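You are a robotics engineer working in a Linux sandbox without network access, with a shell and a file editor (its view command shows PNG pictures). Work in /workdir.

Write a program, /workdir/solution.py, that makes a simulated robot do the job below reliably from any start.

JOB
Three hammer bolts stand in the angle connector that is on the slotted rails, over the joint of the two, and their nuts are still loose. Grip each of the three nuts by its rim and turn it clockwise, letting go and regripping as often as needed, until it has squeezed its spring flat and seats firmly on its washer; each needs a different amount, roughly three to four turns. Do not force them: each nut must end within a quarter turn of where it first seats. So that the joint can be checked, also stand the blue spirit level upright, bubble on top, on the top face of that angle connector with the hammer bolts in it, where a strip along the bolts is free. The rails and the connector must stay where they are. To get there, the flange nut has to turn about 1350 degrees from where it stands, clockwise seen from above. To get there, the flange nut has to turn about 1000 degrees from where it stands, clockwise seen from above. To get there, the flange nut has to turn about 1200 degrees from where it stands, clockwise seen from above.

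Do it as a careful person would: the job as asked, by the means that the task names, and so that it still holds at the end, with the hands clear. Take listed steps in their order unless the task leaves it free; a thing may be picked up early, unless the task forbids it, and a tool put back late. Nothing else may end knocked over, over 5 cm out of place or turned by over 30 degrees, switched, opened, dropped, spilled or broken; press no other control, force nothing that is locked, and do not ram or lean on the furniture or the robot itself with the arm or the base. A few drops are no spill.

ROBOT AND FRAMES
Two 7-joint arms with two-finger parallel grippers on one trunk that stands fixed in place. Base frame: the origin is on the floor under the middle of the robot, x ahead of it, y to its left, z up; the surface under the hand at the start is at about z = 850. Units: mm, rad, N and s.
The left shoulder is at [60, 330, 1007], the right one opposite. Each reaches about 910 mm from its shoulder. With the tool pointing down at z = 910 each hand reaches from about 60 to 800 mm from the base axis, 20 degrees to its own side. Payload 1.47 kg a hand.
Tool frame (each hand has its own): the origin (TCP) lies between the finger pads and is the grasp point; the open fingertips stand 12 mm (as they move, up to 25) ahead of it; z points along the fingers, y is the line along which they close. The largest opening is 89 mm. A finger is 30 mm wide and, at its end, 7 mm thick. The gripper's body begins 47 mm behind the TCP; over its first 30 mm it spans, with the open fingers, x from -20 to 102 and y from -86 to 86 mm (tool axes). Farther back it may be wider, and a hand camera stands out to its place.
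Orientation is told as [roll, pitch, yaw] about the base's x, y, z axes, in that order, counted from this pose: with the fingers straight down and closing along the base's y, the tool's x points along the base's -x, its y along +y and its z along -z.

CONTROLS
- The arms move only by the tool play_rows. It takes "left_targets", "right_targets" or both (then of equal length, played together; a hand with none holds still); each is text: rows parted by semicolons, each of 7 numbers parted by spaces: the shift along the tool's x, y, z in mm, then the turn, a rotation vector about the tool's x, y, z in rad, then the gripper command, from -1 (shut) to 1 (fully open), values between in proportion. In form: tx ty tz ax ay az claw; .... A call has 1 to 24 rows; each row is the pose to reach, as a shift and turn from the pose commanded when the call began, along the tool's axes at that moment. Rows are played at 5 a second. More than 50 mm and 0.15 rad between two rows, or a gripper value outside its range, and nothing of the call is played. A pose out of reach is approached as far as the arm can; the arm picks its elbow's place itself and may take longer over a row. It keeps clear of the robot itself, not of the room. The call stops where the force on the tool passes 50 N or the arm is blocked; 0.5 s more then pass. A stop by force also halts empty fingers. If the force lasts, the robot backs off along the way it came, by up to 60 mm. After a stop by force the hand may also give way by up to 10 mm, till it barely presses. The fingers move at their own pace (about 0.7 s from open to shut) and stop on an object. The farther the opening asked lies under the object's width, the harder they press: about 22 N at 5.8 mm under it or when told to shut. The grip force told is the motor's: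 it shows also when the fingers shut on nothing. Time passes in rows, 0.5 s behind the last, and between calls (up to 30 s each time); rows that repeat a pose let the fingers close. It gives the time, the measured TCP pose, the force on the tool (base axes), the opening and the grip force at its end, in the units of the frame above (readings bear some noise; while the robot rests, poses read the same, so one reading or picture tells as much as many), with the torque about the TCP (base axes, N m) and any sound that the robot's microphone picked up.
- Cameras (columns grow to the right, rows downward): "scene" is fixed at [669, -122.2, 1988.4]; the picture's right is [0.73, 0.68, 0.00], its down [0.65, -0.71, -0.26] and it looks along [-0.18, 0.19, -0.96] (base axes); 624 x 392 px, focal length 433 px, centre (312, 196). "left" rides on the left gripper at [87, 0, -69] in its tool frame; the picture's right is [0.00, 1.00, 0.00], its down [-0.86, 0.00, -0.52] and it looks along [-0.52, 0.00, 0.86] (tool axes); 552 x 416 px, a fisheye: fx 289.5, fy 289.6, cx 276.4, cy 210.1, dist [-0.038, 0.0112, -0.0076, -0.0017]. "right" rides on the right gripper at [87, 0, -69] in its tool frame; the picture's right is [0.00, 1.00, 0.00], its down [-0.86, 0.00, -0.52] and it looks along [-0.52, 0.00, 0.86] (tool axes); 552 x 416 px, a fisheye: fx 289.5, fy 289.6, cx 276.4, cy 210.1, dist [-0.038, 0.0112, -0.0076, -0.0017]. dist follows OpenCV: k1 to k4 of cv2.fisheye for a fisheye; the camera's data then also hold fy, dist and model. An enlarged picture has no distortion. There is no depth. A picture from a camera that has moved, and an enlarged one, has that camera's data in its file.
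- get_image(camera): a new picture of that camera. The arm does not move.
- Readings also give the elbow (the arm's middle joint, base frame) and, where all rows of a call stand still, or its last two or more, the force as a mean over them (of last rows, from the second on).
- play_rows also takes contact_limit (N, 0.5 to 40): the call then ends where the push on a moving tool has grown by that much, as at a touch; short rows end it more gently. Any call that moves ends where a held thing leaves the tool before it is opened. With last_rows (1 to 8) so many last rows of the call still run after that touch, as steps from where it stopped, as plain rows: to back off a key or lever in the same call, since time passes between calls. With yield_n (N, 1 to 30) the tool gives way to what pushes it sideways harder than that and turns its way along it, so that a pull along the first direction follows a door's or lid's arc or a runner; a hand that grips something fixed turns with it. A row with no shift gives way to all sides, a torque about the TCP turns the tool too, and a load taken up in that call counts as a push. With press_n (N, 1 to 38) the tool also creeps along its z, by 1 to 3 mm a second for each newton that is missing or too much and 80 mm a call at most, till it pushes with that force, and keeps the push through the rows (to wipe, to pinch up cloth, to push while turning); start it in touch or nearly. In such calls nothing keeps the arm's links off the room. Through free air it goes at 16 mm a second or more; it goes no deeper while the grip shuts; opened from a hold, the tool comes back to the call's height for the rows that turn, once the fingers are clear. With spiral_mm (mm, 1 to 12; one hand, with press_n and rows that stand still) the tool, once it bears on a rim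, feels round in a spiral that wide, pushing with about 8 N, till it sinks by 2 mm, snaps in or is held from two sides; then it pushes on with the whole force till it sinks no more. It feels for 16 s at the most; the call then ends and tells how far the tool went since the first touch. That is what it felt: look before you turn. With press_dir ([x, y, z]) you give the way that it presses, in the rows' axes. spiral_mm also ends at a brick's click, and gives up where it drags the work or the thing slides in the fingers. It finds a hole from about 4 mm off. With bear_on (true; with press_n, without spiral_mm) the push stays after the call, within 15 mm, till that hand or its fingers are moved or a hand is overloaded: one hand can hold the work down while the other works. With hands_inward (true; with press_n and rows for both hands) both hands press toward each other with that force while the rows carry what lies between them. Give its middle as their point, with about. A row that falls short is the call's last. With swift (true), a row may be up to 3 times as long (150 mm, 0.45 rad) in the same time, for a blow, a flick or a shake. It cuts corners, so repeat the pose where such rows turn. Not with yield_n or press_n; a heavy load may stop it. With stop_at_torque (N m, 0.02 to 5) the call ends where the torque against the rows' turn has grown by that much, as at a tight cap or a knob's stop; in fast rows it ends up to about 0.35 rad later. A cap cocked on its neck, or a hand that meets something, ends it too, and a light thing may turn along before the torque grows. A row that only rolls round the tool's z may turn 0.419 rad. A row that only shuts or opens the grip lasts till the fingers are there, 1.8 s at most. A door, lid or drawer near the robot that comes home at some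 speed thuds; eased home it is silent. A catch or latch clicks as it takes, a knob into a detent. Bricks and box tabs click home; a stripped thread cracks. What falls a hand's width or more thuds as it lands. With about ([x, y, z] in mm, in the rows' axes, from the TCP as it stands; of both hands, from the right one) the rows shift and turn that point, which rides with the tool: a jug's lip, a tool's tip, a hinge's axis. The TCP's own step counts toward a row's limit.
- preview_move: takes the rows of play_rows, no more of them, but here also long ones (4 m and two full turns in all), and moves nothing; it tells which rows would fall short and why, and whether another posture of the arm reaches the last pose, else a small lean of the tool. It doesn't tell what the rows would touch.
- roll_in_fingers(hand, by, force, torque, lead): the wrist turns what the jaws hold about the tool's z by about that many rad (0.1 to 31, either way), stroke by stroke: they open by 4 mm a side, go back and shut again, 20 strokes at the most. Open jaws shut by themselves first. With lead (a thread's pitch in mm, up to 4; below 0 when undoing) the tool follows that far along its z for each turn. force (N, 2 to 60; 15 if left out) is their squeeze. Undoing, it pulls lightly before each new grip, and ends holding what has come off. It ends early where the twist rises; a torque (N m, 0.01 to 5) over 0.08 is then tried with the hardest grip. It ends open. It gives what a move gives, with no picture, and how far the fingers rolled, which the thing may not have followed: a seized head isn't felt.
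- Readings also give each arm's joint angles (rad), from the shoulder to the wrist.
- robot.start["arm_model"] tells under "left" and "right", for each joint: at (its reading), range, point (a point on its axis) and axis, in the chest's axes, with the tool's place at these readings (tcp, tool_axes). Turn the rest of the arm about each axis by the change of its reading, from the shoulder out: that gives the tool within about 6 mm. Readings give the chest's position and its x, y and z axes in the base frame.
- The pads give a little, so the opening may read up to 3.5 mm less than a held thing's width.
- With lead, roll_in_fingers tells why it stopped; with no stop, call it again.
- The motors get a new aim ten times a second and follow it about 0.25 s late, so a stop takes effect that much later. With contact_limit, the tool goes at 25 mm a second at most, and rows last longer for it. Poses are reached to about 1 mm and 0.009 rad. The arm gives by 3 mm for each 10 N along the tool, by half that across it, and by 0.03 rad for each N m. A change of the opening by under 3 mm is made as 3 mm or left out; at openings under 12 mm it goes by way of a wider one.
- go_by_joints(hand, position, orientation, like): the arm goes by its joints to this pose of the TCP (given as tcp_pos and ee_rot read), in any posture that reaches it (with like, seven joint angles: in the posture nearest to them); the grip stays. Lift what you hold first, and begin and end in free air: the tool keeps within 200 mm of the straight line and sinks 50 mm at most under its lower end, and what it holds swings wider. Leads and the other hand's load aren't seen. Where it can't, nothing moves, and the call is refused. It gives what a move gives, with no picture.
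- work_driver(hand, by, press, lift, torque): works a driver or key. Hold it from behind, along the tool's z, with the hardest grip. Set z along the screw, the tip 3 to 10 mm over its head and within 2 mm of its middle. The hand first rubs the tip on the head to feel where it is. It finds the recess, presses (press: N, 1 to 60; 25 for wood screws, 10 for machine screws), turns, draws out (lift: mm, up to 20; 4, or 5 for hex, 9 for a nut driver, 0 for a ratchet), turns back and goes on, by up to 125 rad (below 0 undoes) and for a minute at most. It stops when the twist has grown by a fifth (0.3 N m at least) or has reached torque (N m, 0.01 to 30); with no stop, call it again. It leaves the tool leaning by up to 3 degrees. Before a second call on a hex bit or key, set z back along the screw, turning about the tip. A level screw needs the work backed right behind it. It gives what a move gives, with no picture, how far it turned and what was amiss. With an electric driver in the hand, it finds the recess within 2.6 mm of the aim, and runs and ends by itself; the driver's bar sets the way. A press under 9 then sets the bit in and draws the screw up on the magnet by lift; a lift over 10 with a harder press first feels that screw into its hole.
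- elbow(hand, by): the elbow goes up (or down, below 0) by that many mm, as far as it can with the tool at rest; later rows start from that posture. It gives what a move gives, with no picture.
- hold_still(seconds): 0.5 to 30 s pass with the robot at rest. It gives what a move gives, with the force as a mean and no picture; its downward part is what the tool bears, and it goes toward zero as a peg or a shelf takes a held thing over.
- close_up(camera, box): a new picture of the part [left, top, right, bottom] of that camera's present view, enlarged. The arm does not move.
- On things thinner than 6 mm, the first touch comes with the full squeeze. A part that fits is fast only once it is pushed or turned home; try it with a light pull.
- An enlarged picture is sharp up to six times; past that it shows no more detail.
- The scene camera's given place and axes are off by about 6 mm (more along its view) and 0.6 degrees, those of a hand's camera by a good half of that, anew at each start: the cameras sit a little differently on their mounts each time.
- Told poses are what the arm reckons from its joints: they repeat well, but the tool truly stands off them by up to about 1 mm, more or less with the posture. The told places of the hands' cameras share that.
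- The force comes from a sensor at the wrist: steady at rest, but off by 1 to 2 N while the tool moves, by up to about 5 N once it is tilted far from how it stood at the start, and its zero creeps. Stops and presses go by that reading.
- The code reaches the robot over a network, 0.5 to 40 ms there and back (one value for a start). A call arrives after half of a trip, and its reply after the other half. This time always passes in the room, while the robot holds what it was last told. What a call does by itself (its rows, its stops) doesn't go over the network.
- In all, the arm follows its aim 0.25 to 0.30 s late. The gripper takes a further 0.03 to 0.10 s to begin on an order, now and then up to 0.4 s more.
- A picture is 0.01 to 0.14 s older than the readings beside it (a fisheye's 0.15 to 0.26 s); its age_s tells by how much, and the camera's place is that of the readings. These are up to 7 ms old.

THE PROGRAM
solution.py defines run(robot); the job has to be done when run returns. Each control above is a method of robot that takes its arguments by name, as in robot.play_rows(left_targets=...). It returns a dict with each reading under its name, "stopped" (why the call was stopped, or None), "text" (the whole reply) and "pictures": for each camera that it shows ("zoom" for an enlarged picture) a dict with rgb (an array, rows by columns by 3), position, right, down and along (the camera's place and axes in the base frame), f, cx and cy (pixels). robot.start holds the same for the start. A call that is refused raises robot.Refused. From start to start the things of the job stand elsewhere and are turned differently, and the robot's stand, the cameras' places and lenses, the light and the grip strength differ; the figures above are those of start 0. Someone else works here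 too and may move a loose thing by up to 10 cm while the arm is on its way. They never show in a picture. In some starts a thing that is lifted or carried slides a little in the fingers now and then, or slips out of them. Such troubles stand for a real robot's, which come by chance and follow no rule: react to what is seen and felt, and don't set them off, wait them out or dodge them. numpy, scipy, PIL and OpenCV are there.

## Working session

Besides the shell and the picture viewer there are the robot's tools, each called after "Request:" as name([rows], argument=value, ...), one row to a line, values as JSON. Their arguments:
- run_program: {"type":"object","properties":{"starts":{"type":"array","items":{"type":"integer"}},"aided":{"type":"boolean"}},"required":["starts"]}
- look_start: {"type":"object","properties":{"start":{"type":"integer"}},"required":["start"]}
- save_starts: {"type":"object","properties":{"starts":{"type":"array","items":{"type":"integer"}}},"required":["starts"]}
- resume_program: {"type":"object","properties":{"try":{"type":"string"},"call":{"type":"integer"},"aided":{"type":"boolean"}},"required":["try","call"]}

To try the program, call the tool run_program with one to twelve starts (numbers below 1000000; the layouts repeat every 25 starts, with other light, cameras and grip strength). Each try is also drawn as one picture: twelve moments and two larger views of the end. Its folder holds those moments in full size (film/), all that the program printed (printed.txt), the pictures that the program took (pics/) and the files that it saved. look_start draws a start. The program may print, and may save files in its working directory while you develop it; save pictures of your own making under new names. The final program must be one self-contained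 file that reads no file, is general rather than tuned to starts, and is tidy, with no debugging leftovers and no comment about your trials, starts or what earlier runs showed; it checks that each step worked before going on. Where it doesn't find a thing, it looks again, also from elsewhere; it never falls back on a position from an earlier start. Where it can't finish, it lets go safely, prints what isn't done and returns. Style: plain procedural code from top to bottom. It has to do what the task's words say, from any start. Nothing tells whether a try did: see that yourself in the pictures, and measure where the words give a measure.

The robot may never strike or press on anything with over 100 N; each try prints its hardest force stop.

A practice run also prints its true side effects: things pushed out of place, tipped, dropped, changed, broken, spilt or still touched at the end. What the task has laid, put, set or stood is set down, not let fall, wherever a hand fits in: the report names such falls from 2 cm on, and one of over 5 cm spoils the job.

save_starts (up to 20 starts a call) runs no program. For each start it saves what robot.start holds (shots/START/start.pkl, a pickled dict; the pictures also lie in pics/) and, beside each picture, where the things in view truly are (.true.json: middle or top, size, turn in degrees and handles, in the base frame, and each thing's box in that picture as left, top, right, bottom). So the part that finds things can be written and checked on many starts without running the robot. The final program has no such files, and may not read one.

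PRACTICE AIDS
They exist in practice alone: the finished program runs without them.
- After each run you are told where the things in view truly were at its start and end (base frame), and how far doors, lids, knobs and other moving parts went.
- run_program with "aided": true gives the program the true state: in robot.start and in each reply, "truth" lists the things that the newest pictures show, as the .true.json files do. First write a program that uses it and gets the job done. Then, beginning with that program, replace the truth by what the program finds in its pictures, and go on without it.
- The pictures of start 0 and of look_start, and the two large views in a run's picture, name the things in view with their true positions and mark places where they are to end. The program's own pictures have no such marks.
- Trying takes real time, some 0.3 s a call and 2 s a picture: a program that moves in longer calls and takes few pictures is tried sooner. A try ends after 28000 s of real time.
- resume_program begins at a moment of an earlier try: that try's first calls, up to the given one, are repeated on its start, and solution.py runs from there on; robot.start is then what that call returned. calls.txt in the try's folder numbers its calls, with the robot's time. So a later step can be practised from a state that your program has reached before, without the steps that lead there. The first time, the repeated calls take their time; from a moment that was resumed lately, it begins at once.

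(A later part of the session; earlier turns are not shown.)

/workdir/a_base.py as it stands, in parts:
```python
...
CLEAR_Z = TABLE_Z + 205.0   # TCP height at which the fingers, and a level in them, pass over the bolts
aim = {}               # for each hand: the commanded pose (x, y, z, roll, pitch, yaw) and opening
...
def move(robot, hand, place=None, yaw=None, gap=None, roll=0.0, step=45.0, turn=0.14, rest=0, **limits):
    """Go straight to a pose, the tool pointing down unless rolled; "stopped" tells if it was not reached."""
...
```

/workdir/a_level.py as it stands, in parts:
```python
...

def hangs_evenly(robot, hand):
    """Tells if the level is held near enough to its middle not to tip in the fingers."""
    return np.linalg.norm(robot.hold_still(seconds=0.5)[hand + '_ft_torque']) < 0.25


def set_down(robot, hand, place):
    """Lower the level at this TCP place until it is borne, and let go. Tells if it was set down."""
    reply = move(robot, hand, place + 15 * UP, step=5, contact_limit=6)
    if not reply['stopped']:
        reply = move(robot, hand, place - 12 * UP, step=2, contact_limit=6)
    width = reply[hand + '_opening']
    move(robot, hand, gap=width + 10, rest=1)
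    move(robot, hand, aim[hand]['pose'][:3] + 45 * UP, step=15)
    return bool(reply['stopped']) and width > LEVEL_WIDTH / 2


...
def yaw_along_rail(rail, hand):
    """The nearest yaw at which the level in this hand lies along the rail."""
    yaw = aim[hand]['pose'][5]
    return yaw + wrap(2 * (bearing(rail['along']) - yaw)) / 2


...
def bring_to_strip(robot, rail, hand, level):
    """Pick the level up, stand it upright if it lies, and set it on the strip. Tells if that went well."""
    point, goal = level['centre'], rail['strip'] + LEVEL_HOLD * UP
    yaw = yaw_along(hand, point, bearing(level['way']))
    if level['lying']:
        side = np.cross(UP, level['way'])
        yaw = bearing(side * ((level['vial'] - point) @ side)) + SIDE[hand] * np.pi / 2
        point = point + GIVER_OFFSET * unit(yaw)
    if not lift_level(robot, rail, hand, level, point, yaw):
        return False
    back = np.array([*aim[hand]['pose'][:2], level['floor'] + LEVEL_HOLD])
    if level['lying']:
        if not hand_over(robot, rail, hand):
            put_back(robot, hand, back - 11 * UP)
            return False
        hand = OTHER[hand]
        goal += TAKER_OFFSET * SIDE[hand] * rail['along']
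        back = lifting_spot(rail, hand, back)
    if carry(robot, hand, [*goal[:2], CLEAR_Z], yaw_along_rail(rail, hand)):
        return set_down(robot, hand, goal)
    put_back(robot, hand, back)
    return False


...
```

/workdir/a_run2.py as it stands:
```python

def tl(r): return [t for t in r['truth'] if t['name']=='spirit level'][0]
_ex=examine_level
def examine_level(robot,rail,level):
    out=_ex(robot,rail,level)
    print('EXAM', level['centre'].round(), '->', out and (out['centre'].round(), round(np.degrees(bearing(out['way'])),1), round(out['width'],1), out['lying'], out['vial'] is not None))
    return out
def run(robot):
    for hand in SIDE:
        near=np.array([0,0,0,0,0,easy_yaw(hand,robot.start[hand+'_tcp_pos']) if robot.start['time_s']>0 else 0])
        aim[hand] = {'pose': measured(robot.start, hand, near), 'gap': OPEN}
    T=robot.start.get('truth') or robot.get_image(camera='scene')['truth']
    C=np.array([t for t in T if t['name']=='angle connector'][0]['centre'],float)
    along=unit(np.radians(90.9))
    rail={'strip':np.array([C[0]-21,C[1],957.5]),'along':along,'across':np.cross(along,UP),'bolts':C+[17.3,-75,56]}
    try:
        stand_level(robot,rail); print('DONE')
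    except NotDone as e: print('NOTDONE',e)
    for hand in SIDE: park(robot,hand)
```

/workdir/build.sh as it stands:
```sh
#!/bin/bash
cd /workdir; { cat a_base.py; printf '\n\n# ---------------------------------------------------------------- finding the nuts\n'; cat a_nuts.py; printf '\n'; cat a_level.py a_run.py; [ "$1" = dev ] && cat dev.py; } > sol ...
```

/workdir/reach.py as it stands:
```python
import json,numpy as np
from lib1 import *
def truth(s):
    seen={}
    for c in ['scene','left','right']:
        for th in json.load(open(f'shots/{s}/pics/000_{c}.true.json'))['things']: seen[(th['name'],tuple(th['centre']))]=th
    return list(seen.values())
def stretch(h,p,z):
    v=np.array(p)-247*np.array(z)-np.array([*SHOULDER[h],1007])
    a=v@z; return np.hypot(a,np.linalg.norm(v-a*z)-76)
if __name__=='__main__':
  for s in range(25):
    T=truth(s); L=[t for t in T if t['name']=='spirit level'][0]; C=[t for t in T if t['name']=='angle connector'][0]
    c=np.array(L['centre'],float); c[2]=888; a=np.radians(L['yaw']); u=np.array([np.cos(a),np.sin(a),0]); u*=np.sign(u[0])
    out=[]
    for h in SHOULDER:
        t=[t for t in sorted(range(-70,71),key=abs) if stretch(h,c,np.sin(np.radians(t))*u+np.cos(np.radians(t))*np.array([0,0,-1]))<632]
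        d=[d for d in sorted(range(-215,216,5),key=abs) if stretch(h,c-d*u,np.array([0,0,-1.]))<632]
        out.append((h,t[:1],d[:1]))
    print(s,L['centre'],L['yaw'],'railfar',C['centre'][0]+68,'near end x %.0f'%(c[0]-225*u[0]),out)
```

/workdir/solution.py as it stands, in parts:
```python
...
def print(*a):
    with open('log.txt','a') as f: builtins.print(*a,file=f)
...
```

```bash
cd /workdir && python - <<'E'
import glob,re
for d in sorted(glob.glob('runs/01[78]_*')):
    out=[]
    for l in open(d+'/log.txt'):
        if 'bring_to_strip' in l and ('carry' in l or 'set_down' in l) and ' p ' in l:
            p=[float(x) for x in l.split(' p ')[1].split()[:3]]
            m=re.search(r'\[\((.*?)\)\]',l)
            if m:
                v=[float(x) for x in m.group(1).split(',')]
                out.append('%d/%d'%(round(p[2]-v[2]),v[4]))
    print(d,' '.join(out))
E
grep -n "def move" -A32 runs/010_start16/solution.py | head -60; cat runs/010_start16/printed.txt | head -8 | cut -c1-200
```

```text
runs/017_start0 12/0 12/0 12/0 13/0 12/0 12/0 12/0 12/0 57/0
runs/017_start2 12/0 12/0 13/0 12/0 12/0 12/0 12/0 12/0 57/0 12/0 12/0 12/0 11/0 12/0 12/0 12/0 12/0 57/0
runs/017_start3 11/0 10/0 11/0 11/0 11/0 10/0 11/0 11/0 56/0
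runs/017_start4 
runs/017_start6 35/0 35/0 35/0 35/0 35/0 35/0 35/0 80/0
runs/017_start7 12/0 12/0 12/0 19/0 19/0 19/0 18/0 19/0 64/0
runs/017_start8 12/0 12/0 12/0 12/0 12/0 11/0 11/0 11/0 57/0
runs/017_start9 11/0 11/0 12/0 12/0 11/0 11/0 12/0 12/0 56/0
runs/018_start1 13/0 13/0 13/0 12/0 13/0 12/0 13/0 13/0 57/0
runs/018_start10 13/0 13/0 13/0 13/0 13/0 12/0 13/0 13/0 58/0
runs/018_start11 13/0 12/0 13/0 12/0 11/0 12/0 12/0 13/0 57/0
runs/018_start12 11/0 11/0 11/0 11/0 11/0 12/0 12/0 12/0 56/0
runs/018_start13 12/0 12/0 12/0 12/0 13/0 13/0 12/0 12/0 58/0
runs/018_start14 13/0 13/0 13/0 13/0 13/0 13/0 13/0 13/0 58/0
runs/018_start15 12/0 12/0 11/0 12/0 12/0 12/0 12/0 12/0 57/0
runs/018_start16 12/0 13/0 13/0 12/0 12/0 12/0 12/0 12/0 57/0
runs/018_start17 12/0 12/0 12/0 12/0 12/0 12/0 12/0 12/0 57/0
runs/018_start18 11/0 12/0 12/0 11/0 11/0 12/0 12/0 12/0 56/0
runs/018_start4 12/0 12/0 12/0 12/0 12/0 12/0 12/0 12/0 57/0
runs/018_start5 12/0 12/0 12/0 12/0 12/0 12/0 12/0 12/0 57/0
20:def move(robot,h,p=None,rpy=None,gap=None,step=45,turn=0.14,rest=0,**kw):
21-    a=aim[h]; start=a['pose'].copy(); goal=start.copy()
22-    if p is not None: goal[:3]=p
23-    if rpy is not None: goal[3:]=rpy
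24-    if gap is not None: a['gap']=gap
25-    d=goal-start
26-    n=max(1,int(np.ceil(max(np.linalg.norm(d[:3])/step,np.linalg.norm(d[3:])/turn))))
27-    path=[start+d*i/n for i in range(1,n+1)]+[goal]*rest
28-    while path:
29-        part,path=path[:24],path[24:]
30-        R=axes(a['pose'][3:]); rows=[]; last=np.zeros(3)
31-        for q in part:
32-            v=Rot.from_matrix(R.T@axes(q[3:])).as_rotvec()
33-            if np.linalg.norm(v-last)>3: v=v*(1-2*np.pi/np.linalg.norm(v))
34-            last=v
35-            rows.append(' '.join('%.4f'%x for x in [*(R.T@(q[:3]-a['pose'][:3])),*v,a['gap']/44.5-1]))
36-        r=robot.play_rows(**{h+'_targets':';'.join(rows)},**kw)
37-        a['pose']=part[-1].copy()
38-        got=measured(r,h); off=got-a['pose']
39-        if r['stopped'] or np.linalg.norm(off[:3])>4 or np.linalg.norm(off[3:])>0.04:
40-            a['pose']=got; r['stopped']=r['stopped'] or 'fell short'; return r
41-        if np.linalg.norm(r[h+'_contact_force'])<1.5: a['pose']+=0.3*off
42-    return r
43-def heading(h,p): 
44-    d=np.array(p[:2])-SHOULDER[h]; return np.arctan2(d[1],d[0])
45-def nutstate(r):
46-    return [(t['centre'],t.get('now',t.get('yaw'))) for t in r.get('truth',[]) if t['name'] in ('flange nut','hammer bolt')]
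47-def extra(r): return [l for l in r['text'].split('\n') if not l.startswith(('left_','right_','chest','time'))]
48-
49-def stretch(h,p,z=np.array([0,0,-1.])):
50-    v=np.array(p)-247*np.array(z)-np.array([*SHOULDER[h],1007])
51-    a=v@z; return np.hypot(a,np.linalg.norm(v-a*z)-76)
52-def lv(r):
```

```bash
cd /workdir && grep bring_to runs/017_start6/log.txt | cut -c1-230 | sed 's/stand_level.bring_to_strip//; s/\[700, 1050, 850\]//'; echo;  grep bring_to runs/017_start7/log.txt | cut -c1-230 | sed 's/stand_level.bring_to_strip//; s/\[700, 1050, 850\]//' | tail -9; python - <<'E'
from reach import *
for t in truth(6):
    if t['name'] in('hammer bolt','flange nut'): print(t)
E
cat runs/010_start*/printed.txt | grep -E "^(lift|carried|back|rise|low)" | awk '{print $1}' | sort | uniq -c; for d in runs/010_*; do echo $d $(grep -E "^(lift|carried|back|rise|low)" $d/printed.txt | sed -E 's/.*\) \[-?[0-9]+, -?[0-9]+, (-?[0-9]+)\].*/\1/'); done
```

```text
  . 35.2 /lift_level/grip_level/travel l p 595.6 159.7 1055.2 r -0.00 -0.00 1.59 F 0.3 0.2 0.0 T -0.03 0.04 0.00 o 46.4  [(661, 131, 876, -89, 0)] 
  . 36.5 /lift_level/grip_level/travel l p 661.6 128.2 1054.5 r -0.00 -0.00 1.59 F 0.5 -0.1 0.5 T 0.01 0.07 0.00 o 46.0  [(661, 131, 876, -89, 0)] 
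  . 37.7 /lift_level/grip_level l p 661.0 128.1 937.4 r 0.00 0.00 1.59 F 0.4 0.1 -0.4 T -0.01 0.06 0.00 o 46.0  [(661, 131, 876, -89, 0)] 
  . 40.2 /lift_level/grip_level l p 661.7 128.1 887.7 r 0.00 0.00 1.59 F 0.4 0.0 0.1 T -0.02 0.04 0.00 o 46.0  [(661, 131, 876, -89, 0)] 
  . 41.5 /lift_level/grip_level l p 661.8 128.1 888.1 r 0.00 -0.00 1.59 F 0.6 -0.3 0.0 T 0.00 0.06 0.01 o 22.0  [(662, 131, 876, -89, 0)] 
  . 42.5 /lift_level/carry l p 662.5 127.8 910.8 r -0.01 -0.00 1.59 F 0.9 0.2 2.8 T -0.01 0.05 0.02 o 22.0  [(663, 131, 876, -88, 0)] 
  . 43.2 /lift_level/carry l p 662.0 127.8 910.8 r -0.00 -0.00 1.59 F 0.1 -0.1 2.2 T 0.02 0.10 0.24 o 22.0  [(662, 131, 876, -89, 0)] 
  . 43.9 /lift_level/carry l p 659.0 134.6 910.6 r -0.00 -0.00 1.58 F 1.0 -1.9 2.7 T 0.07 0.07 0.03 o 22.0  [(660, 138, 876, -89, 0)] 
  . 45.5 /lift_level/carry l p 658.6 135.3 1053.8 r 0.00 -0.00 1.58 F 0.3 -0.1 -5.0 T 0.01 0.03 0.00 o 22.0  [(659, 139, 1019, -89, 0)] 
  . 47.4 /carry l p 462.6 73.2 1055.1 r -0.00 -0.01 1.59 F 0.8 0.5 -4.4 T -0.05 0.09 0.00 o 22.0  [(463, 76, 1020, -89, 0)] 
  . 49.9 /set_down l p 463.3 72.6 1018.9 r -0.00 -0.00 1.59 F 0.3 -0.1 -2.7 T 0.01 0.06 0.03 o 22.0  [(464, 76, 984, -89, 0)] stopped in row 9 (left hand): the force on the tool changed 
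  . 50.8 /set_down l p 463.3 72.5 1019.0 r -0.00 -0.00 1.59 F 0.3 -0.1 -0.2 T 0.00 0.04 0.00 o 31.6  [(464, 76, 984, -89, 0)] 
  . 52.1 /set_down l p 462.6 72.7 1063.6 r -0.00 -0.00 1.59 F 0.2 0.0 -0.2 T 0.00 0.01 0.00 o 31.6  [(464, 76, 984, -89, 0)] 

  . 43.7 /lift_level/carry l p 658.4 135.5 908.4 r 0.00 0.00 1.59 F 0.4 -0.1 -3.5 T 0.01 0.04 0.00 o 22.0  [(659, 136, 896, -89, 0)] 
  . 44.5 /lift_level/carry l p 658.4 135.4 908.1 r 0.00 0.00 1.58 F 0.0 0.0 -3.9 T 0.00 0.00 0.00 o 22.0  [(659, 136, 896, -89, 0)] 
  . 45.2 /lift_level/carry l p 658.5 135.4 908.3 r 0.00 0.00 1.58 F 0.0 0.1 -4.0 T -0.01 0.00 0.00 o 22.0  [(659, 136, 896, -89, 0)] 
  . 46.9 /lift_level/carry l p 659.0 135.8 1054.9 r 0.00 0.00 1.58 F -0.4 0.0 -3.9 T 0.01 -0.05 0.00 o 22.0  [(659, 136, 1036, -89, 0)] 
  . 48.9 /carry l p 463.1 73.7 1054.9 r 0.00 -0.00 1.59 F 0.0 0.4 -4.3 T -0.04 -0.01 0.00 o 22.0  [(464, 74, 1036, -89, 0)] 
  . 51.2 /set_down l p 463.8 73.1 1011.6 r 0.00 0.00 1.58 F -0.2 0.1 -3.8 T -0.03 -0.03 0.00 o 22.0  [(464, 73, 993, -89, 0)] 
  . 53.5 /set_down l p 463.4 73.0 1002.5 r 0.00 -0.00 1.58 F -0.6 0.1 -2.4 T 0.04 -0.02 -0.01 o 22.0  [(464, 73, 984, -89, 0)] stopped in row 8 (left hand): the force on the tool changed 
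  . 54.4 /set_down l p 463.4 73.0 1002.6 r 0.00 -0.00 1.58 F -0.2 0.2 0.4 T -0.04 -0.03 0.00 o 31.7  [(464, 73, 984, -89, 0)] 
  . 55.8 /set_down l p 463.2 73.4 1047.5 r 0.00 -0.00 1.58 F 0.0 0.0 0.2 T 0.00 -0.01 -0.01 o 31.7  [(464, 73, 984, -89, 0)] 
{'name': 'flange nut', 'centre': [503.0, -102.0, 975.0], 'handles': [[503.0, -102.0, 978.0]], 'moves': 'turns', 'axis': [0.0, 0.0, -1.0], 'pivot': [503.0, -102.0, 970.0], 'now': 700.0, 'shut_open': [0.0, 2051.0], 'box': [293, 228, 307, 241]}
{'name': 'flange nut', 'centre': [501.0, -2.0, 974.0], 'handles': [[501.0, -2.0, 976.0]], 'moves': 'turns', 'axis': [0.0, 0.0, -1.0], 'pivot': [501.0, -2.0, 968.0], 'now': 1050.0, 'shut_open': [0.0, 2051.0], 'box': [347, 226, 361, 240]}
{'name': 'flange nut', 'centre': [500.0, 98.0, 975.0], 'handles': [[500.0, 98.0, 977.0]], 'moves': 'turns', 'axis': [0.0, 0.0, -1.0], 'pivot': [500.0, 98.0, 969.0], 'now': 850.0, 'shut_open': [0.0, 2051.0], 'box': [397, 225, 410, 239]}
{'name': 'hammer bolt', 'centre': [500.0, 98.0, 965.0], 'size': [34.0, 12.0, 52.0], 'yaw': 90.0, 'tilt': 0, 'foot_top_z': [939.0, 991.0], 'box': [399, 225, 409, 240]}
{'name': 'hammer bolt', 'centre': [501.0, -2.0, 965.0], 'size': [34.0, 12.0, 52.0], 'yaw': 91.0, 'tilt': 0, 'foot_top_z': [939.0, 991.0], 'box': [352, 226, 360, 242]}
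{'name': 'hammer bolt', 'centre': [503.0, -102.0, 965.0], 'size': [34.0, 12.0, 52.0], 'yaw': 91.0, 'tilt': 0, 'foot_top_z': [939.0, 991.0]}
runs/010_start14
runs/010_start15
runs/010_start16
runs/010_start17
runs/010_start18
runs/010_start19
runs/010_start20
runs/010_start21
runs/010_start22
runs/010_start23
runs/010_start24
runs/010_start30
```

```bash
cd /workdir && python - <<'E'
s=open('a_level.py').read()
old=s[s.index("def hangs_evenly"):s.index("def set_down")]
new='''def hangs_well(robot, hand):
    """Tells if the hand bears the level's weight, and near enough to its middle for it not to tip."""
    reply = robot.hold_still(seconds=0.5)
    return reply[hand + '_contact_force'][2] < -2 and np.linalg.norm(reply[hand + '_ft_torque']) < 0.25


'''
s=s.replace(old,new).replace('hangs_evenly','hangs_well')
s=s.replace("if carry(robot, hand, [*goal[:2], CLEAR_Z], yaw_along_rail(rail, hand)):","if carry(robot, hand, [*goal[:2], CLEAR_Z + 15], yaw_along_rail(rail, hand)):")
open('a_level.py','w').write(s)
E
cat > a_drop.py <<'E'

# ---- dev: let the level fall once on the way to the strip
_carry=carry; fault={'n':1}
def carry(robot,hand,place=None,yaw=None,roll=0.0):
    rng=fault.setdefault('rng',np.random.default_rng(int(abs(robot.start['pictures']['scene']['position'][0])*1000)))
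    if fault['n'] and sys._getframe(1).f_code.co_name=='bring_to_strip':
        fault['n']-=1
        a=aim[hand]['pose'][:3].copy(); g=np.array(place,float); f=rng.uniform(0.0,1.0)
        L=np.linalg.norm(g-a); f2=min(1,f+60/L)
        move(robot,hand,a+f*(g-a),step=30)
        move(robot,hand,a+f2*(g-a),gap=30,step=25)
        r=move(robot,hand,gap=0,rest=3)
        print('DROPPED at',(a+f*(g-a)).round(),'goal',g.round(),[(t['centre'],t['yaw'],t['tilt']) for t in robot.get_image(camera='scene')['truth'] if t['name']=='spirit level'])
        return False
    return _carry(robot,hand,place,yaw,roll)
E
cat a_base.py a_level.py a_run2.py a_drop.py dev.py > solution.py; python -c "import solution"
```

```text
(no output)
```

Request:
run_program(starts=[5,9,13,20,21,22,24,30], aided=true)

```text
start 5: the program ran to its end; ended at 82 s after 56 calls; force stops 0; side effects: none; picture: runs/020_start5/film.png
truly, at the start (base frame, mm): flange nut middle [403.0, -102.0, 975.0], turned to 700.0 degrees (shut 0.0, open 2051.0); flange nut middle [401.0, -2.0, 974.0], turned to 1050.0 degrees (shut 0.0, open 2051.0); flange nut middle [400.0, 98.0, 975.0], turned to 850.0 degrees (shut 0.0, open 2051.0); spirit level middle [628.0, 37.0, 876.0], turned -88.0 degrees; angle connector middle [384.0, 73.0, 916.0], turned 90.0 degrees; sprung washer middle [403.0, -102.0, 961.0], slid to 8.0 (shut 0.0, open 18.0); sprung washer middle [400.0, 98.0, 961.0], slid to 8.0 (shut 0.0, open 18.0); hammer bolt middle [403.0, -102.0, 965.0], turned 91.0 degrees; hammer bolt middle [400.0, 98.0, 965.0], turned 90.0 degrees; sprung washer middle [401.0, -2.0, 961.0], slid to 8.0 (shut 0.0, open 18.0); hammer bolt middle [401.0, -2.0, 965.0], turned 91.0 degrees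; slotted rail middle [405.0, -242.0, 900.0], turned 91.0 degrees; slotted rail middle [400.0, 341.0, 900.0], turned 90.0 degrees
truly, at the end (base frame, mm): flange nut middle [403.0, -102.0, 975.0], turned to 700.0 degrees (shut 0.0, open 2051.0); flange nut middle [401.0, -2.0, 974.0], turned to 1050.0 degrees (shut 0.0, open 2051.0); flange nut middle [400.0, 98.0, 975.0], turned to 850.0 degrees (shut 0.0, open 2051.0); spirit level middle [364.0, 74.0, 984.0], turned -89.0 degrees; angle connector middle [384.0, 73.0, 916.0], turned 90.0 degrees; slotted rail middle [400.0, 341.0, 900.0], turned 90.0 degrees; direction switch middle [516.0, -573.0, 1013.0], slid to 5.0 (shut -5.0, open 5.0); impact wrench middle [527.0, -579.0, 993.0], turned -95.0 degrees; slotted rail middle [405.0, -242.0, 900.0], turned 91.0 degrees; pack release key middle [472.0, -574.0, 921.0], slid to -0.0 (shut 0.0, open 4.0); sprung washer middle [403.0, -102.0, 961.0], slid to 8.0 (shut 0.0, open 18.0); hammer bolt middle [403.0, -102.0, 965.0], turned 91.0 degrees; sprung washer middle [400.0, 98.0, 961.0], slid to 8.0 (shut 0.0, open 18.0); hammer bolt middle [400.0, 98.0, 965.0], turned 90.0 degrees
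truly, parts that move: flange nut turns from 0 (shut) to 2051 (open) degrees: 700 at the start, 700 to 700 on the way, 700 at the end; flange nut turns from 0 (shut) to 2051 (open) degrees: 1050 at the start, 1050 to 1050 on the way, 1050 at the end; flange nut turns from 0 (shut) to 2051 (open) degrees: 850 at the start, 850 to 850 on the way, 850 at the end; sprung washer slides from 0 (shut) to 18 (open) mm: 8 at the start, 8 to 8 on the way, 8 at the end; direction switch slides from -5 (shut) to 5 (open) mm: 5 at the start, 5 to 5 on the way, 5 at the end; wrench trigger slides from 0 (shut) to 8 (open) mm: -0 at the start, -0 to -0 on the way, -0 at the end; pack release key slides from 0 (shut) to 4 (open) mm: -0 at the start, -0 to -0 on the way, -0 at the end

start 9: the program ran to its end; ended at 206 s after 117 calls; force stops 0; side effects: none; picture: runs/020_start9/film.png
truly, at the start (base frame, mm): flange nut middle [453.0, -52.0, 975.0], turned to 700.0 degrees (shut 0.0, open 2051.0); flange nut middle [451.0, 48.0, 974.0], turned to 1050.0 degrees (shut 0.0, open 2051.0); flange nut middle [450.0, 148.0, 975.0], turned to 850.0 degrees (shut 0.0, open 2051.0); spirit level middle [601.0, -37.0, 876.0], turned 87.0 degrees; angle connector middle [434.0, 123.0, 916.0], turned 90.0 degrees; sprung washer middle [453.0, -52.0, 961.0], slid to 8.0 (shut 0.0, open 18.0); hammer bolt middle [453.0, -52.0, 965.0], turned 91.0 degrees; sprung washer middle [450.0, 148.0, 961.0], slid to 8.0 (shut 0.0, open 18.0); hammer bolt middle [450.0, 148.0, 965.0], turned 90.0 degrees; sprung washer middle [451.0, 48.0, 961.0], slid to 8.0 (shut 0.0, open 18.0); hammer bolt middle [451.0, 48.0, 965.0], turned 91.0 degrees; slotted rail middle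 [455.0, -192.0, 900.0], turned 91.0 degrees
truly, at the end (base frame, mm): flange nut middle [453.0, -52.0, 975.0], turned to 700.0 degrees (shut 0.0, open 2051.0); flange nut middle [451.0, 48.0, 974.0], turned to 1050.0 degrees (shut 0.0, open 2051.0); flange nut middle [450.0, 148.0, 975.0], turned to 850.0 degrees (shut 0.0, open 2051.0); spirit level middle [415.0, 125.0, 984.0], turned -89.0 degrees; angle connector middle [434.0, 123.0, 916.0], turned 90.0 degrees; slotted rail middle [450.0, 391.0, 900.0], turned 90.0 degrees; direction switch middle [566.0, -523.0, 1013.0], slid to 5.0 (shut -5.0, open 5.0); impact wrench middle [577.0, -529.0, 993.0], turned -95.0 degrees; pack release key middle [522.0, -524.0, 921.0], slid to -0.0 (shut 0.0, open 4.0); sprung washer middle [450.0, 148.0, 961.0], slid to 8.0 (shut 0.0, open 18.0); hammer bolt middle [450.0, 148.0, 965.0], turned 90.0 degrees; slotted rail middle [455.0, -192.0, 900.0], turned 91.0 degrees
truly, parts that move: flange nut turns from 0 (shut) to 2051 (open) degrees: 700 at the start, 700 to 700 on the way, 700 at the end; flange nut turns from 0 (shut) to 2051 (open) degrees: 1050 at the start, 1050 to 1050 on the way, 1050 at the end; flange nut turns from 0 (shut) to 2051 (open) degrees: 850 at the start, 850 to 850 on the way, 850 at the end; sprung washer slides from 0 (shut) to 18 (open) mm: 8 at the start, -0 to 8 on the way, 8 at the end; direction switch slides from -5 (shut) to 5 (open) mm: 5 at the start, 5 to 5 on the way, 5 at the end; pack release key slides from 0 (shut) to 4 (open) mm: -0 at the start, -0 to -0 on the way, -0 at the end; wrench trigger slides from 0 (shut) to 8 (open) mm: -0 at the start, -0 to -0 on the way, -0 at the end; flange nut turns from 0 (shut) to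 3703 (open) degrees: -0 at the start, -0 to -0 on the way, -0 at the end

start 13: the program ran to its end; ended at 63 s after 45 calls; force stops 0; side effects: none; picture: runs/020_start13/film.png
truly, at the start (base frame, mm): flange nut middle [403.0, -52.0, 975.0], turned to 700.0 degrees (shut 0.0, open 2051.0); flange nut middle [401.0, 48.0, 974.0], turned to 1050.0 degrees (shut 0.0, open 2051.0); flange nut middle [400.0, 148.0, 975.0], turned to 850.0 degrees (shut 0.0, open 2051.0); spirit level middle [599.0, 272.0, 876.0], turned -64.0 degrees; angle connector middle [384.0, 123.0, 916.0], turned 90.0 degrees; sprung washer middle [403.0, -52.0, 961.0], slid to 8.0 (shut 0.0, open 18.0); hammer bolt middle [403.0, -52.0, 965.0], turned 91.0 degrees; sprung washer middle [401.0, 48.0, 961.0], slid to 8.0 (shut 0.0, open 18.0); hammer bolt middle [401.0, 48.0, 965.0], turned 91.0 degrees; sprung washer middle [400.0, 148.0, 961.0], slid to 8.0 (shut 0.0, open 18.0); hammer bolt middle [400.0, 148.0, 965.0], turned 90.0 degrees; slotted rail middle [405.0, -192.0, 900.0], turned 91.0 degrees; slotted rail middle [400.0, 391.0, 900.0], turned 90.0 degrees
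truly, at the end (base frame, mm): flange nut middle [403.0, -52.0, 975.0], turned to 700.0 degrees (shut 0.0, open 2051.0); flange nut middle [401.0, 48.0, 974.0], turned to 1050.0 degrees (shut 0.0, open 2051.0); flange nut middle [400.0, 148.0, 975.0], turned to 850.0 degrees (shut 0.0, open 2051.0); spirit level middle [363.0, 121.0, 984.0], turned -89.0 degrees; angle connector middle [384.0, 123.0, 916.0], turned 90.0 degrees; slotted rail middle [400.0, 391.0, 900.0], turned 90.0 degrees; impact wrench middle [527.0, -529.0, 993.0], turned -95.0 degrees; pack release key middle [472.0, -524.0, 921.0], slid to -0.0 (shut 0.0, open 4.0); sprung washer middle [400.0, 148.0, 961.0], slid to 8.0 (shut 0.0, open 18.0); hammer bolt middle [400.0, 148.0, 965.0], turned 90.0 degrees; slotted rail middle [405.0, -192.0, 900.0], turned 91.0 degrees; deep socket middle [639.0, -539.0, 1045.0], turned to -0.0 degrees (shut 0.0, open 360.0)
truly, parts that move: flange nut turns from 0 (shut) to 2051 (open) degrees: 700 at the start, 700 to 700 on the way, 700 at the end; flange nut turns from 0 (shut) to 2051 (open) degrees: 1050 at the start, 1050 to 1050 on the way, 1050 at the end; flange nut turns from 0 (shut) to 2051 (open) degrees: 850 at the start, 850 to 850 on the way, 850 at the end; sprung washer slides from 0 (shut) to 18 (open) mm: 8 at the start, 8 to 8 on the way, 8 at the end; direction switch slides from -5 (shut) to 5 (open) mm: 5 at the start, 5 to 5 on the way, 5 at the end; wrench trigger slides from 0 (shut) to 8 (open) mm: -0 at the start, -0 to -0 on the way, -0 at the end; pack release key slides from 0 (shut) to 4 (open) mm: -0 at the start, -0 to -0 on the way, -0 at the end; deep socket turns from 0 (shut) to 360 (open) degrees: -0 at the start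, -0 to -0 on the way, -0 at the end

start 20: the program ran to its end; ended at 98 s after 55 calls; force stops 0; side effects: none; picture: runs/020_start20/film.png
truly, at the start (base frame, mm): flange nut middle [453.0, -52.0, 975.0], turned to 700.0 degrees (shut 0.0, open 2051.0); flange nut middle [451.0, 48.0, 974.0], turned to 1050.0 degrees (shut 0.0, open 2051.0); flange nut middle [450.0, 148.0, 975.0], turned to 850.0 degrees (shut 0.0, open 2051.0); spirit level middle [727.0, 218.0, 876.0], turned -117.0 degrees; angle connector middle [434.0, 123.0, 916.0], turned 90.0 degrees; sprung washer middle [450.0, 148.0, 961.0], slid to 8.0 (shut 0.0, open 18.0); hammer bolt middle [450.0, 148.0, 965.0], turned 90.0 degrees; sprung washer middle [453.0, -52.0, 961.0], slid to 8.0 (shut 0.0, open 18.0); hammer bolt middle [453.0, -52.0, 965.0], turned 91.0 degrees; sprung washer middle [451.0, 48.0, 961.0], slid to 8.0 (shut 0.0, open 18.0); hammer bolt middle [451.0, 48.0, 965.0], turned 91.0 degrees; slotted rail middle [455.0, -192.0, 900.0], turned 91.0 degrees; slotted rail middle [450.0, 391.0, 900.0], turned 90.0 degrees
truly, at the end (base frame, mm): flange nut middle [453.0, -52.0, 975.0], turned to 700.0 degrees (shut 0.0, open 2051.0); flange nut middle [451.0, 48.0, 974.0], turned to 1050.0 degrees (shut 0.0, open 2051.0); flange nut middle [449.0, 148.0, 975.0], turned to 850.0 degrees (shut 0.0, open 2051.0); spirit level middle [413.0, 122.0, 984.0], turned 91.0 degrees; angle connector middle [434.0, 123.0, 916.0], turned 90.0 degrees; slotted rail middle [450.0, 391.0, 900.0], turned 90.0 degrees; direction switch middle [566.0, -523.0, 1013.0], slid to 5.0 (shut -5.0, open 5.0); impact wrench middle [577.0, -529.0, 993.0], turned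 -95.0 degrees; pack release key middle [522.0, -524.0, 921.0], slid to -0.0 (shut 0.0, open 4.0); sprung washer middle [449.0, 148.0, 961.0], slid to 8.0 (shut 0.0, open 18.0); hammer bolt middle [449.0, 148.0, 965.0], turned 90.0 degrees; slotted rail middle [455.0, -192.0, 900.0], turned 91.0 degrees
truly, parts that move: flange nut turns from 0 (shut) to 2051 (open) degrees: 700 at the start, 700 to 700 on the way, 700 at the end; flange nut turns from 0 (shut) to 2051 (open) degrees: 1050 at the start, 1050 to 1050 on the way, 1050 at the end; flange nut turns from 0 (shut) to 2051 (open) degrees: 850 at the start, 850 to 850 on the way, 850 at the end; sprung washer slides from 0 (shut) to 18 (open) mm: 8 at the start, -0 to 8 on the way, 8 at the end; direction switch slides from -5 (shut) to 5 (open) mm: 5 at the start, 5 to 5 on the way, 5 at the end; pack release key slides from 0 (shut) to 4 (open) mm: -0 at the start, -0 to -0 on the way, -0 at the end; wrench trigger slides from 0 (shut) to 8 (open) mm: -0 at the start, -0 to -0 on the way, -0 at the end; flange nut turns from 0 (shut) to 2051 (open) degrees: 850 at the start, 850 to 850 on the way, 850 at the end

start 21: the program ran to its end; ended at 153 s after 84 calls; force stops 0; side effects: none; picture: runs/020_start21/film.png
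truly, at the start (base frame, mm): flange nut middle [453.0, -2.0, 975.0], turned to 700.0 degrees (shut 0.0, open 2051.0); flange nut middle [451.0, 98.0, 974.0], turned to 1050.0 degrees (shut 0.0, open 2051.0); flange nut middle [450.0, 198.0, 975.0], turned to 850.0 degrees (shut 0.0, open 2051.0); spirit level middle [724.0, 145.0, 876.0], turned -36.0 degrees; angle connector middle [434.0, 173.0, 916.0], turned 90.0 degrees; sprung washer middle [453.0, -2.0, 961.0], slid to 8.0 (shut 0.0, open 18.0); hammer bolt middle [453.0, -2.0, 965.0], turned 91.0 degrees; sprung washer middle [451.0, 98.0, 961.0], slid to 8.0 (shut 0.0, open 18.0); hammer bolt middle [451.0, 98.0, 965.0], turned 91.0 degrees; slotted rail middle [455.0, -142.0, 900.0], turned 91.0 degrees; sprung washer middle [450.0, 198.0, 961.0], slid to 8.0 (shut 0.0, open 18.0); hammer bolt middle [450.0, 198.0, 965.0], turned 90.0 degrees
truly, at the end (base frame, mm): flange nut middle [453.0, -2.0, 975.0], turned to 700.0 degrees (shut 0.0, open 2051.0); flange nut middle [451.0, 98.0, 974.0], turned to 1050.0 degrees (shut 0.0, open 2051.0); flange nut middle [450.0, 198.0, 975.0], turned to 850.0 degrees (shut 0.0, open 2051.0); spirit level middle [413.0, 172.0, 984.0], turned -89.0 degrees; angle connector middle [434.0, 173.0, 916.0], turned 90.0 degrees; slotted rail middle [450.0, 441.0, 900.0], turned 90.0 degrees; direction switch middle [566.0, -473.0, 1013.0], slid to 5.0 (shut -5.0, open 5.0); impact wrench middle [577.0, -479.0, 993.0], turned -95.0 degrees; sprung washer middle [450.0, 198.0, 961.0], slid to 8.0 (shut 0.0, open 18.0); hammer bolt middle [450.0, 198.0, 965.0], turned 90.0 degrees; pack release key middle [522.0, -474.0, 921.0], slid to -0.0 (shut 0.0, open 4.0)
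truly, parts that move: flange nut turns from 0 (shut) to 2051 (open) degrees: 700 at the start, 700 to 700 on the way, 700 at the end; flange nut turns from 0 (shut) to 2051 (open) degrees: 1050 at the start, 1050 to 1050 on the way, 1050 at the end; flange nut turns from 0 (shut) to 2051 (open) degrees: 850 at the start, 850 to 850 on the way, 850 at the end; sprung washer slides from 0 (shut) to 18 (open) mm: 8 at the start, -0 to 8 on the way, 8 at the end; direction switch slides from -5 (shut) to 5 (open) mm: 5 at the start, 5 to 5 on the way, 5 at the end; pack release key slides from 0 (shut) to 4 (open) mm: -0 at the start, -0 to -0 on the way, -0 at the end; wrench trigger slides from 0 (shut) to 8 (open) mm: -0 at the start, -0 to -0 on the way, -0 at the end; flange nut turns from 0 (shut) to 3703 (open) degrees: -0 at the start, -0 to -0 on the way, -0 at the end

start 22: the program ran to its end; ended at 268 s after 156 calls; force stops 0; side effects: none; picture: runs/020_start22/film.png
truly, at the start (base frame, mm): flange nut middle [453.0, -52.0, 975.0], turned to 700.0 degrees (shut 0.0, open 2051.0); flange nut middle [451.0, 48.0, 974.0], turned to 1050.0 degrees (shut 0.0, open 2051.0); flange nut middle [450.0, 148.0, 975.0], turned to 850.0 degrees (shut 0.0, open 2051.0); spirit level middle [639.0, -35.0, 876.0], turned 117.0 degrees; angle connector middle [434.0, 123.0, 916.0], turned 90.0 degrees; sprung washer middle [453.0, -52.0, 961.0], slid to 8.0 (shut 0.0, open 18.0); hammer bolt middle [453.0, -52.0, 965.0], turned 91.0 degrees; sprung washer middle [450.0, 148.0, 961.0], slid to 8.0 (shut 0.0, open 18.0); hammer bolt middle [450.0, 148.0, 965.0], turned 90.0 degrees; slotted rail middle [455.0, -192.0, 900.0], turned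 91.0 degrees; sprung washer middle [451.0, 48.0, 961.0], slid to 8.0 (shut 0.0, open 18.0); hammer bolt middle [451.0, 48.0, 965.0], turned 91.0 degrees; slotted rail middle [450.0, 391.0, 900.0], turned 90.0 degrees
truly, at the end (base frame, mm): flange nut middle [453.0, -52.0, 975.0], turned to 700.0 degrees (shut 0.0, open 2051.0); flange nut middle [451.0, 48.0, 974.0], turned to 1050.0 degrees (shut 0.0, open 2051.0); flange nut middle [450.0, 148.0, 975.0], turned to 850.0 degrees (shut 0.0, open 2051.0); spirit level middle [412.0, 130.0, 984.0], turned 91.0 degrees; angle connector middle [434.0, 123.0, 916.0], turned 90.0 degrees; slotted rail middle [450.0, 391.0, 900.0], turned 90.0 degrees; direction switch middle [567.0, -523.0, 1013.0], slid to 5.0 (shut -5.0, open 5.0); impact wrench middle [577.0, -529.0, 993.0], turned -95.0 degrees; pack release key middle [522.0, -524.0, 921.0], slid to -0.0 (shut 0.0, open 4.0); sprung washer middle [450.0, 148.0, 961.0], slid to 8.0 (shut 0.0, open 18.0); hammer bolt middle [450.0, 148.0, 965.0], turned 90.0 degrees; slotted rail middle [455.0, -192.0, 900.0], turned 91.0 degrees
truly, parts that move: flange nut turns from 0 (shut) to 2051 (open) degrees: 700 at the start, 700 to 700 on the way, 700 at the end; flange nut turns from 0 (shut) to 2051 (open) degrees: 1050 at the start, 1050 to 1050 on the way, 1050 at the end; flange nut turns from 0 (shut) to 2051 (open) degrees: 850 at the start, 850 to 850 on the way, 850 at the end; sprung washer slides from 0 (shut) to 18 (open) mm: 8 at the start, -0 to 8 on the way, 8 at the end; direction switch slides from -5 (shut) to 5 (open) mm: 5 at the start, 5 to 5 on the way, 5 at the end; pack release key slides from 0 (shut) to 4 (open) mm: -0 at the start, -0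 to -0 on the way, -0 at the end; wrench trigger slides from 0 (shut) to 8 (open) mm: -0 at the start, -0 to -0 on the way, -0 at the end; flange nut turns from 0 (shut) to 3703 (open) degrees: -0 at the start, -0 to -0 on the way, -0 at the end

start 24: the program ran to its end; ended at 103 s after 55 calls; force stops 0; side effects: none; picture: runs/020_start24/film.png
truly, at the start (base frame, mm): flange nut middle [453.0, -52.0, 975.0], turned to 700.0 degrees (shut 0.0, open 2051.0); flange nut middle [451.0, 48.0, 974.0], turned to 1050.0 degrees (shut 0.0, open 2051.0); flange nut middle [450.0, 148.0, 975.0], turned to 850.0 degrees (shut 0.0, open 2051.0); spirit level middle [599.0, -46.0, 876.0], turned 98.0 degrees; angle connector middle [434.0, 123.0, 916.0], turned 90.0 degrees; sprung washer middle [453.0, -52.0, 961.0], slid to 8.0 (shut 0.0, open 18.0); hammer bolt middle [453.0, -52.0, 965.0], turned 91.0 degrees; sprung washer middle [451.0, 48.0, 961.0], slid to 8.0 (shut 0.0, open 18.0); hammer bolt middle [451.0, 48.0, 965.0], turned 91.0 degrees; sprung washer middle [450.0, 148.0, 961.0], slid to 8.0 (shut 0.0, open 18.0); hammer bolt middle [450.0, 148.0, 965.0], turned 90.0 degrees; slotted rail middle [455.0, -192.0, 900.0], turned 91.0 degrees
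truly, at the end (base frame, mm): flange nut middle [453.0, -52.0, 975.0], turned to 700.0 degrees (shut 0.0, open 2051.0); flange nut middle [451.0, 48.0, 974.0], turned to 1050.0 degrees (shut 0.0, open 2051.0); flange nut middle [450.0, 148.0, 975.0], turned to 850.0 degrees (shut 0.0, open 2051.0); spirit level middle [414.0, 127.0, 984.0], turned -89.0 degrees; angle connector middle [434.0, 123.0, 916.0], turned 90.0 degrees; slotted rail middle [450.0, 391.0, 900.0], turned 90.0 degrees; direction switch middle [567.0, -523.0, 1013.0], slid to 5.0 (shut -5.0, open 5.0); impact wrench middle [577.0, -529.0, 993.0], turned -95.0 degrees; pack release key middle [522.0, -524.0, 921.0], slid to -0.0 (shut 0.0, open 4.0); sprung washer middle [450.0, 148.0, 961.0], slid to 8.0 (shut 0.0, open 18.0); hammer bolt middle [450.0, 148.0, 965.0], turned 90.0 degrees; slotted rail middle [455.0, -192.0, 900.0], turned 91.0 degrees
truly, parts that move: flange nut turns from 0 (shut) to 2051 (open) degrees: 700 at the start, 700 to 700 on the way, 700 at the end; flange nut turns from 0 (shut) to 2051 (open) degrees: 1050 at the start, 1050 to 1050 on the way, 1050 at the end; flange nut turns from 0 (shut) to 2051 (open) degrees: 850 at the start, 850 to 850 on the way, 850 at the end; sprung washer slides from 0 (shut) to 18 (open) mm: 8 at the start, -0 to 8 on the way, 8 at the end; direction switch slides from -5 (shut) to 5 (open) mm: 5 at the start, 5 to 5 on the way, 5 at the end; pack release key slides from 0 (shut) to 4 (open) mm: -0 at the start, -0 to -0 on the way, -0 at the end; wrench trigger slides from 0 (shut) to 8 (open) mm: -0 at the start, -0 to -0 on the way, -0 at the end; flange nut turns from 0 (shut) to 3703 (open) degrees: -0 at the start, -0 to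 -0 on the way, -0 at the end

start 30: the program ran to its end; ended at 62 s after 43 calls; force stops 0; side effects: none; picture: runs/020_start30/film.png
truly, at the start (base frame, mm): flange nut middle [403.0, -102.0, 975.0], turned to 700.0 degrees (shut 0.0, open 2051.0); flange nut middle [401.0, -2.0, 974.0], turned to 1050.0 degrees (shut 0.0, open 2051.0); flange nut middle [400.0, 98.0, 975.0], turned to 850.0 degrees (shut 0.0, open 2051.0); spirit level middle [628.0, 37.0, 876.0], turned -88.0 degrees; angle connector middle [384.0, 73.0, 916.0], turned 90.0 degrees; sprung washer middle [403.0, -102.0, 961.0], slid to 8.0 (shut 0.0, open 18.0); hammer bolt middle [403.0, -102.0, 965.0], turned 91.0 degrees; sprung washer middle [400.0, 98.0, 961.0], slid to 8.0 (shut 0.0, open 18.0); hammer bolt middle [400.0, 98.0, 965.0], turned 90.0 degrees; sprung washer middle [401.0, -2.0, 961.0], slid to 8.0 (shut 0.0, open 18.0); hammer bolt middle [401.0, -2.0, 965.0], turned 91.0 degrees; slotted rail middle [405.0, -242.0, 900.0], turned 91.0 degrees
truly, at the end (base frame, mm): flange nut middle [403.0, -102.0, 975.0], turned to 700.0 degrees (shut 0.0, open 2051.0); flange nut middle [401.0, -2.0, 974.0], turned to 1050.0 degrees (shut 0.0, open 2051.0); flange nut middle [400.0, 98.0, 975.0], turned to 850.0 degrees (shut 0.0, open 2051.0); spirit level middle [364.0, 69.0, 984.0], turned -89.0 degrees; angle connector middle [384.0, 73.0, 916.0], turned 90.0 degrees; slotted rail middle [400.0, 341.0, 900.0], turned 90.0 degrees; impact wrench middle [527.0, -579.0, 993.0], turned -95.0 degrees; slotted rail middle [405.0, -242.0, 900.0], turned 91.0 degrees; pack release key middle [472.0, -574.0, 921.0], slid to -0.0 (shut 0.0, open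 4.0); sprung washer middle [403.0, -102.0, 961.0], slid to 8.0 (shut 0.0, open 18.0); sprung washer middle [400.0, 98.0, 961.0], slid to 8.0 (shut 0.0, open 18.0); hammer bolt middle [403.0, -102.0, 965.0], turned 91.0 degrees; hammer bolt middle [400.0, 98.0, 965.0], turned 90.0 degrees
truly, parts that move: flange nut turns from 0 (shut) to 2051 (open) degrees: 700 at the start, 700 to 700 on the way, 700 at the end; flange nut turns from 0 (shut) to 2051 (open) degrees: 1050 at the start, 1050 to 1050 on the way, 1050 at the end; flange nut turns from 0 (shut) to 2051 (open) degrees: 850 at the start, 850 to 850 on the way, 850 at the end; sprung washer slides from 0 (shut) to 18 (open) mm: 8 at the start, 8 to 8 on the way, 8 at the end; direction switch slides from -5 (shut) to 5 (open) mm: 5 at the start, 5 to 5 on the way, 5 at the end; wrench trigger slides from 0 (shut) to 8 (open) mm: -0 at the start, -0 to -0 on the way, -0 at the end; pack release key slides from 0 (shut) to 4 (open) mm: -0 at the start, -0 to -0 on the way, -0 at the end
```

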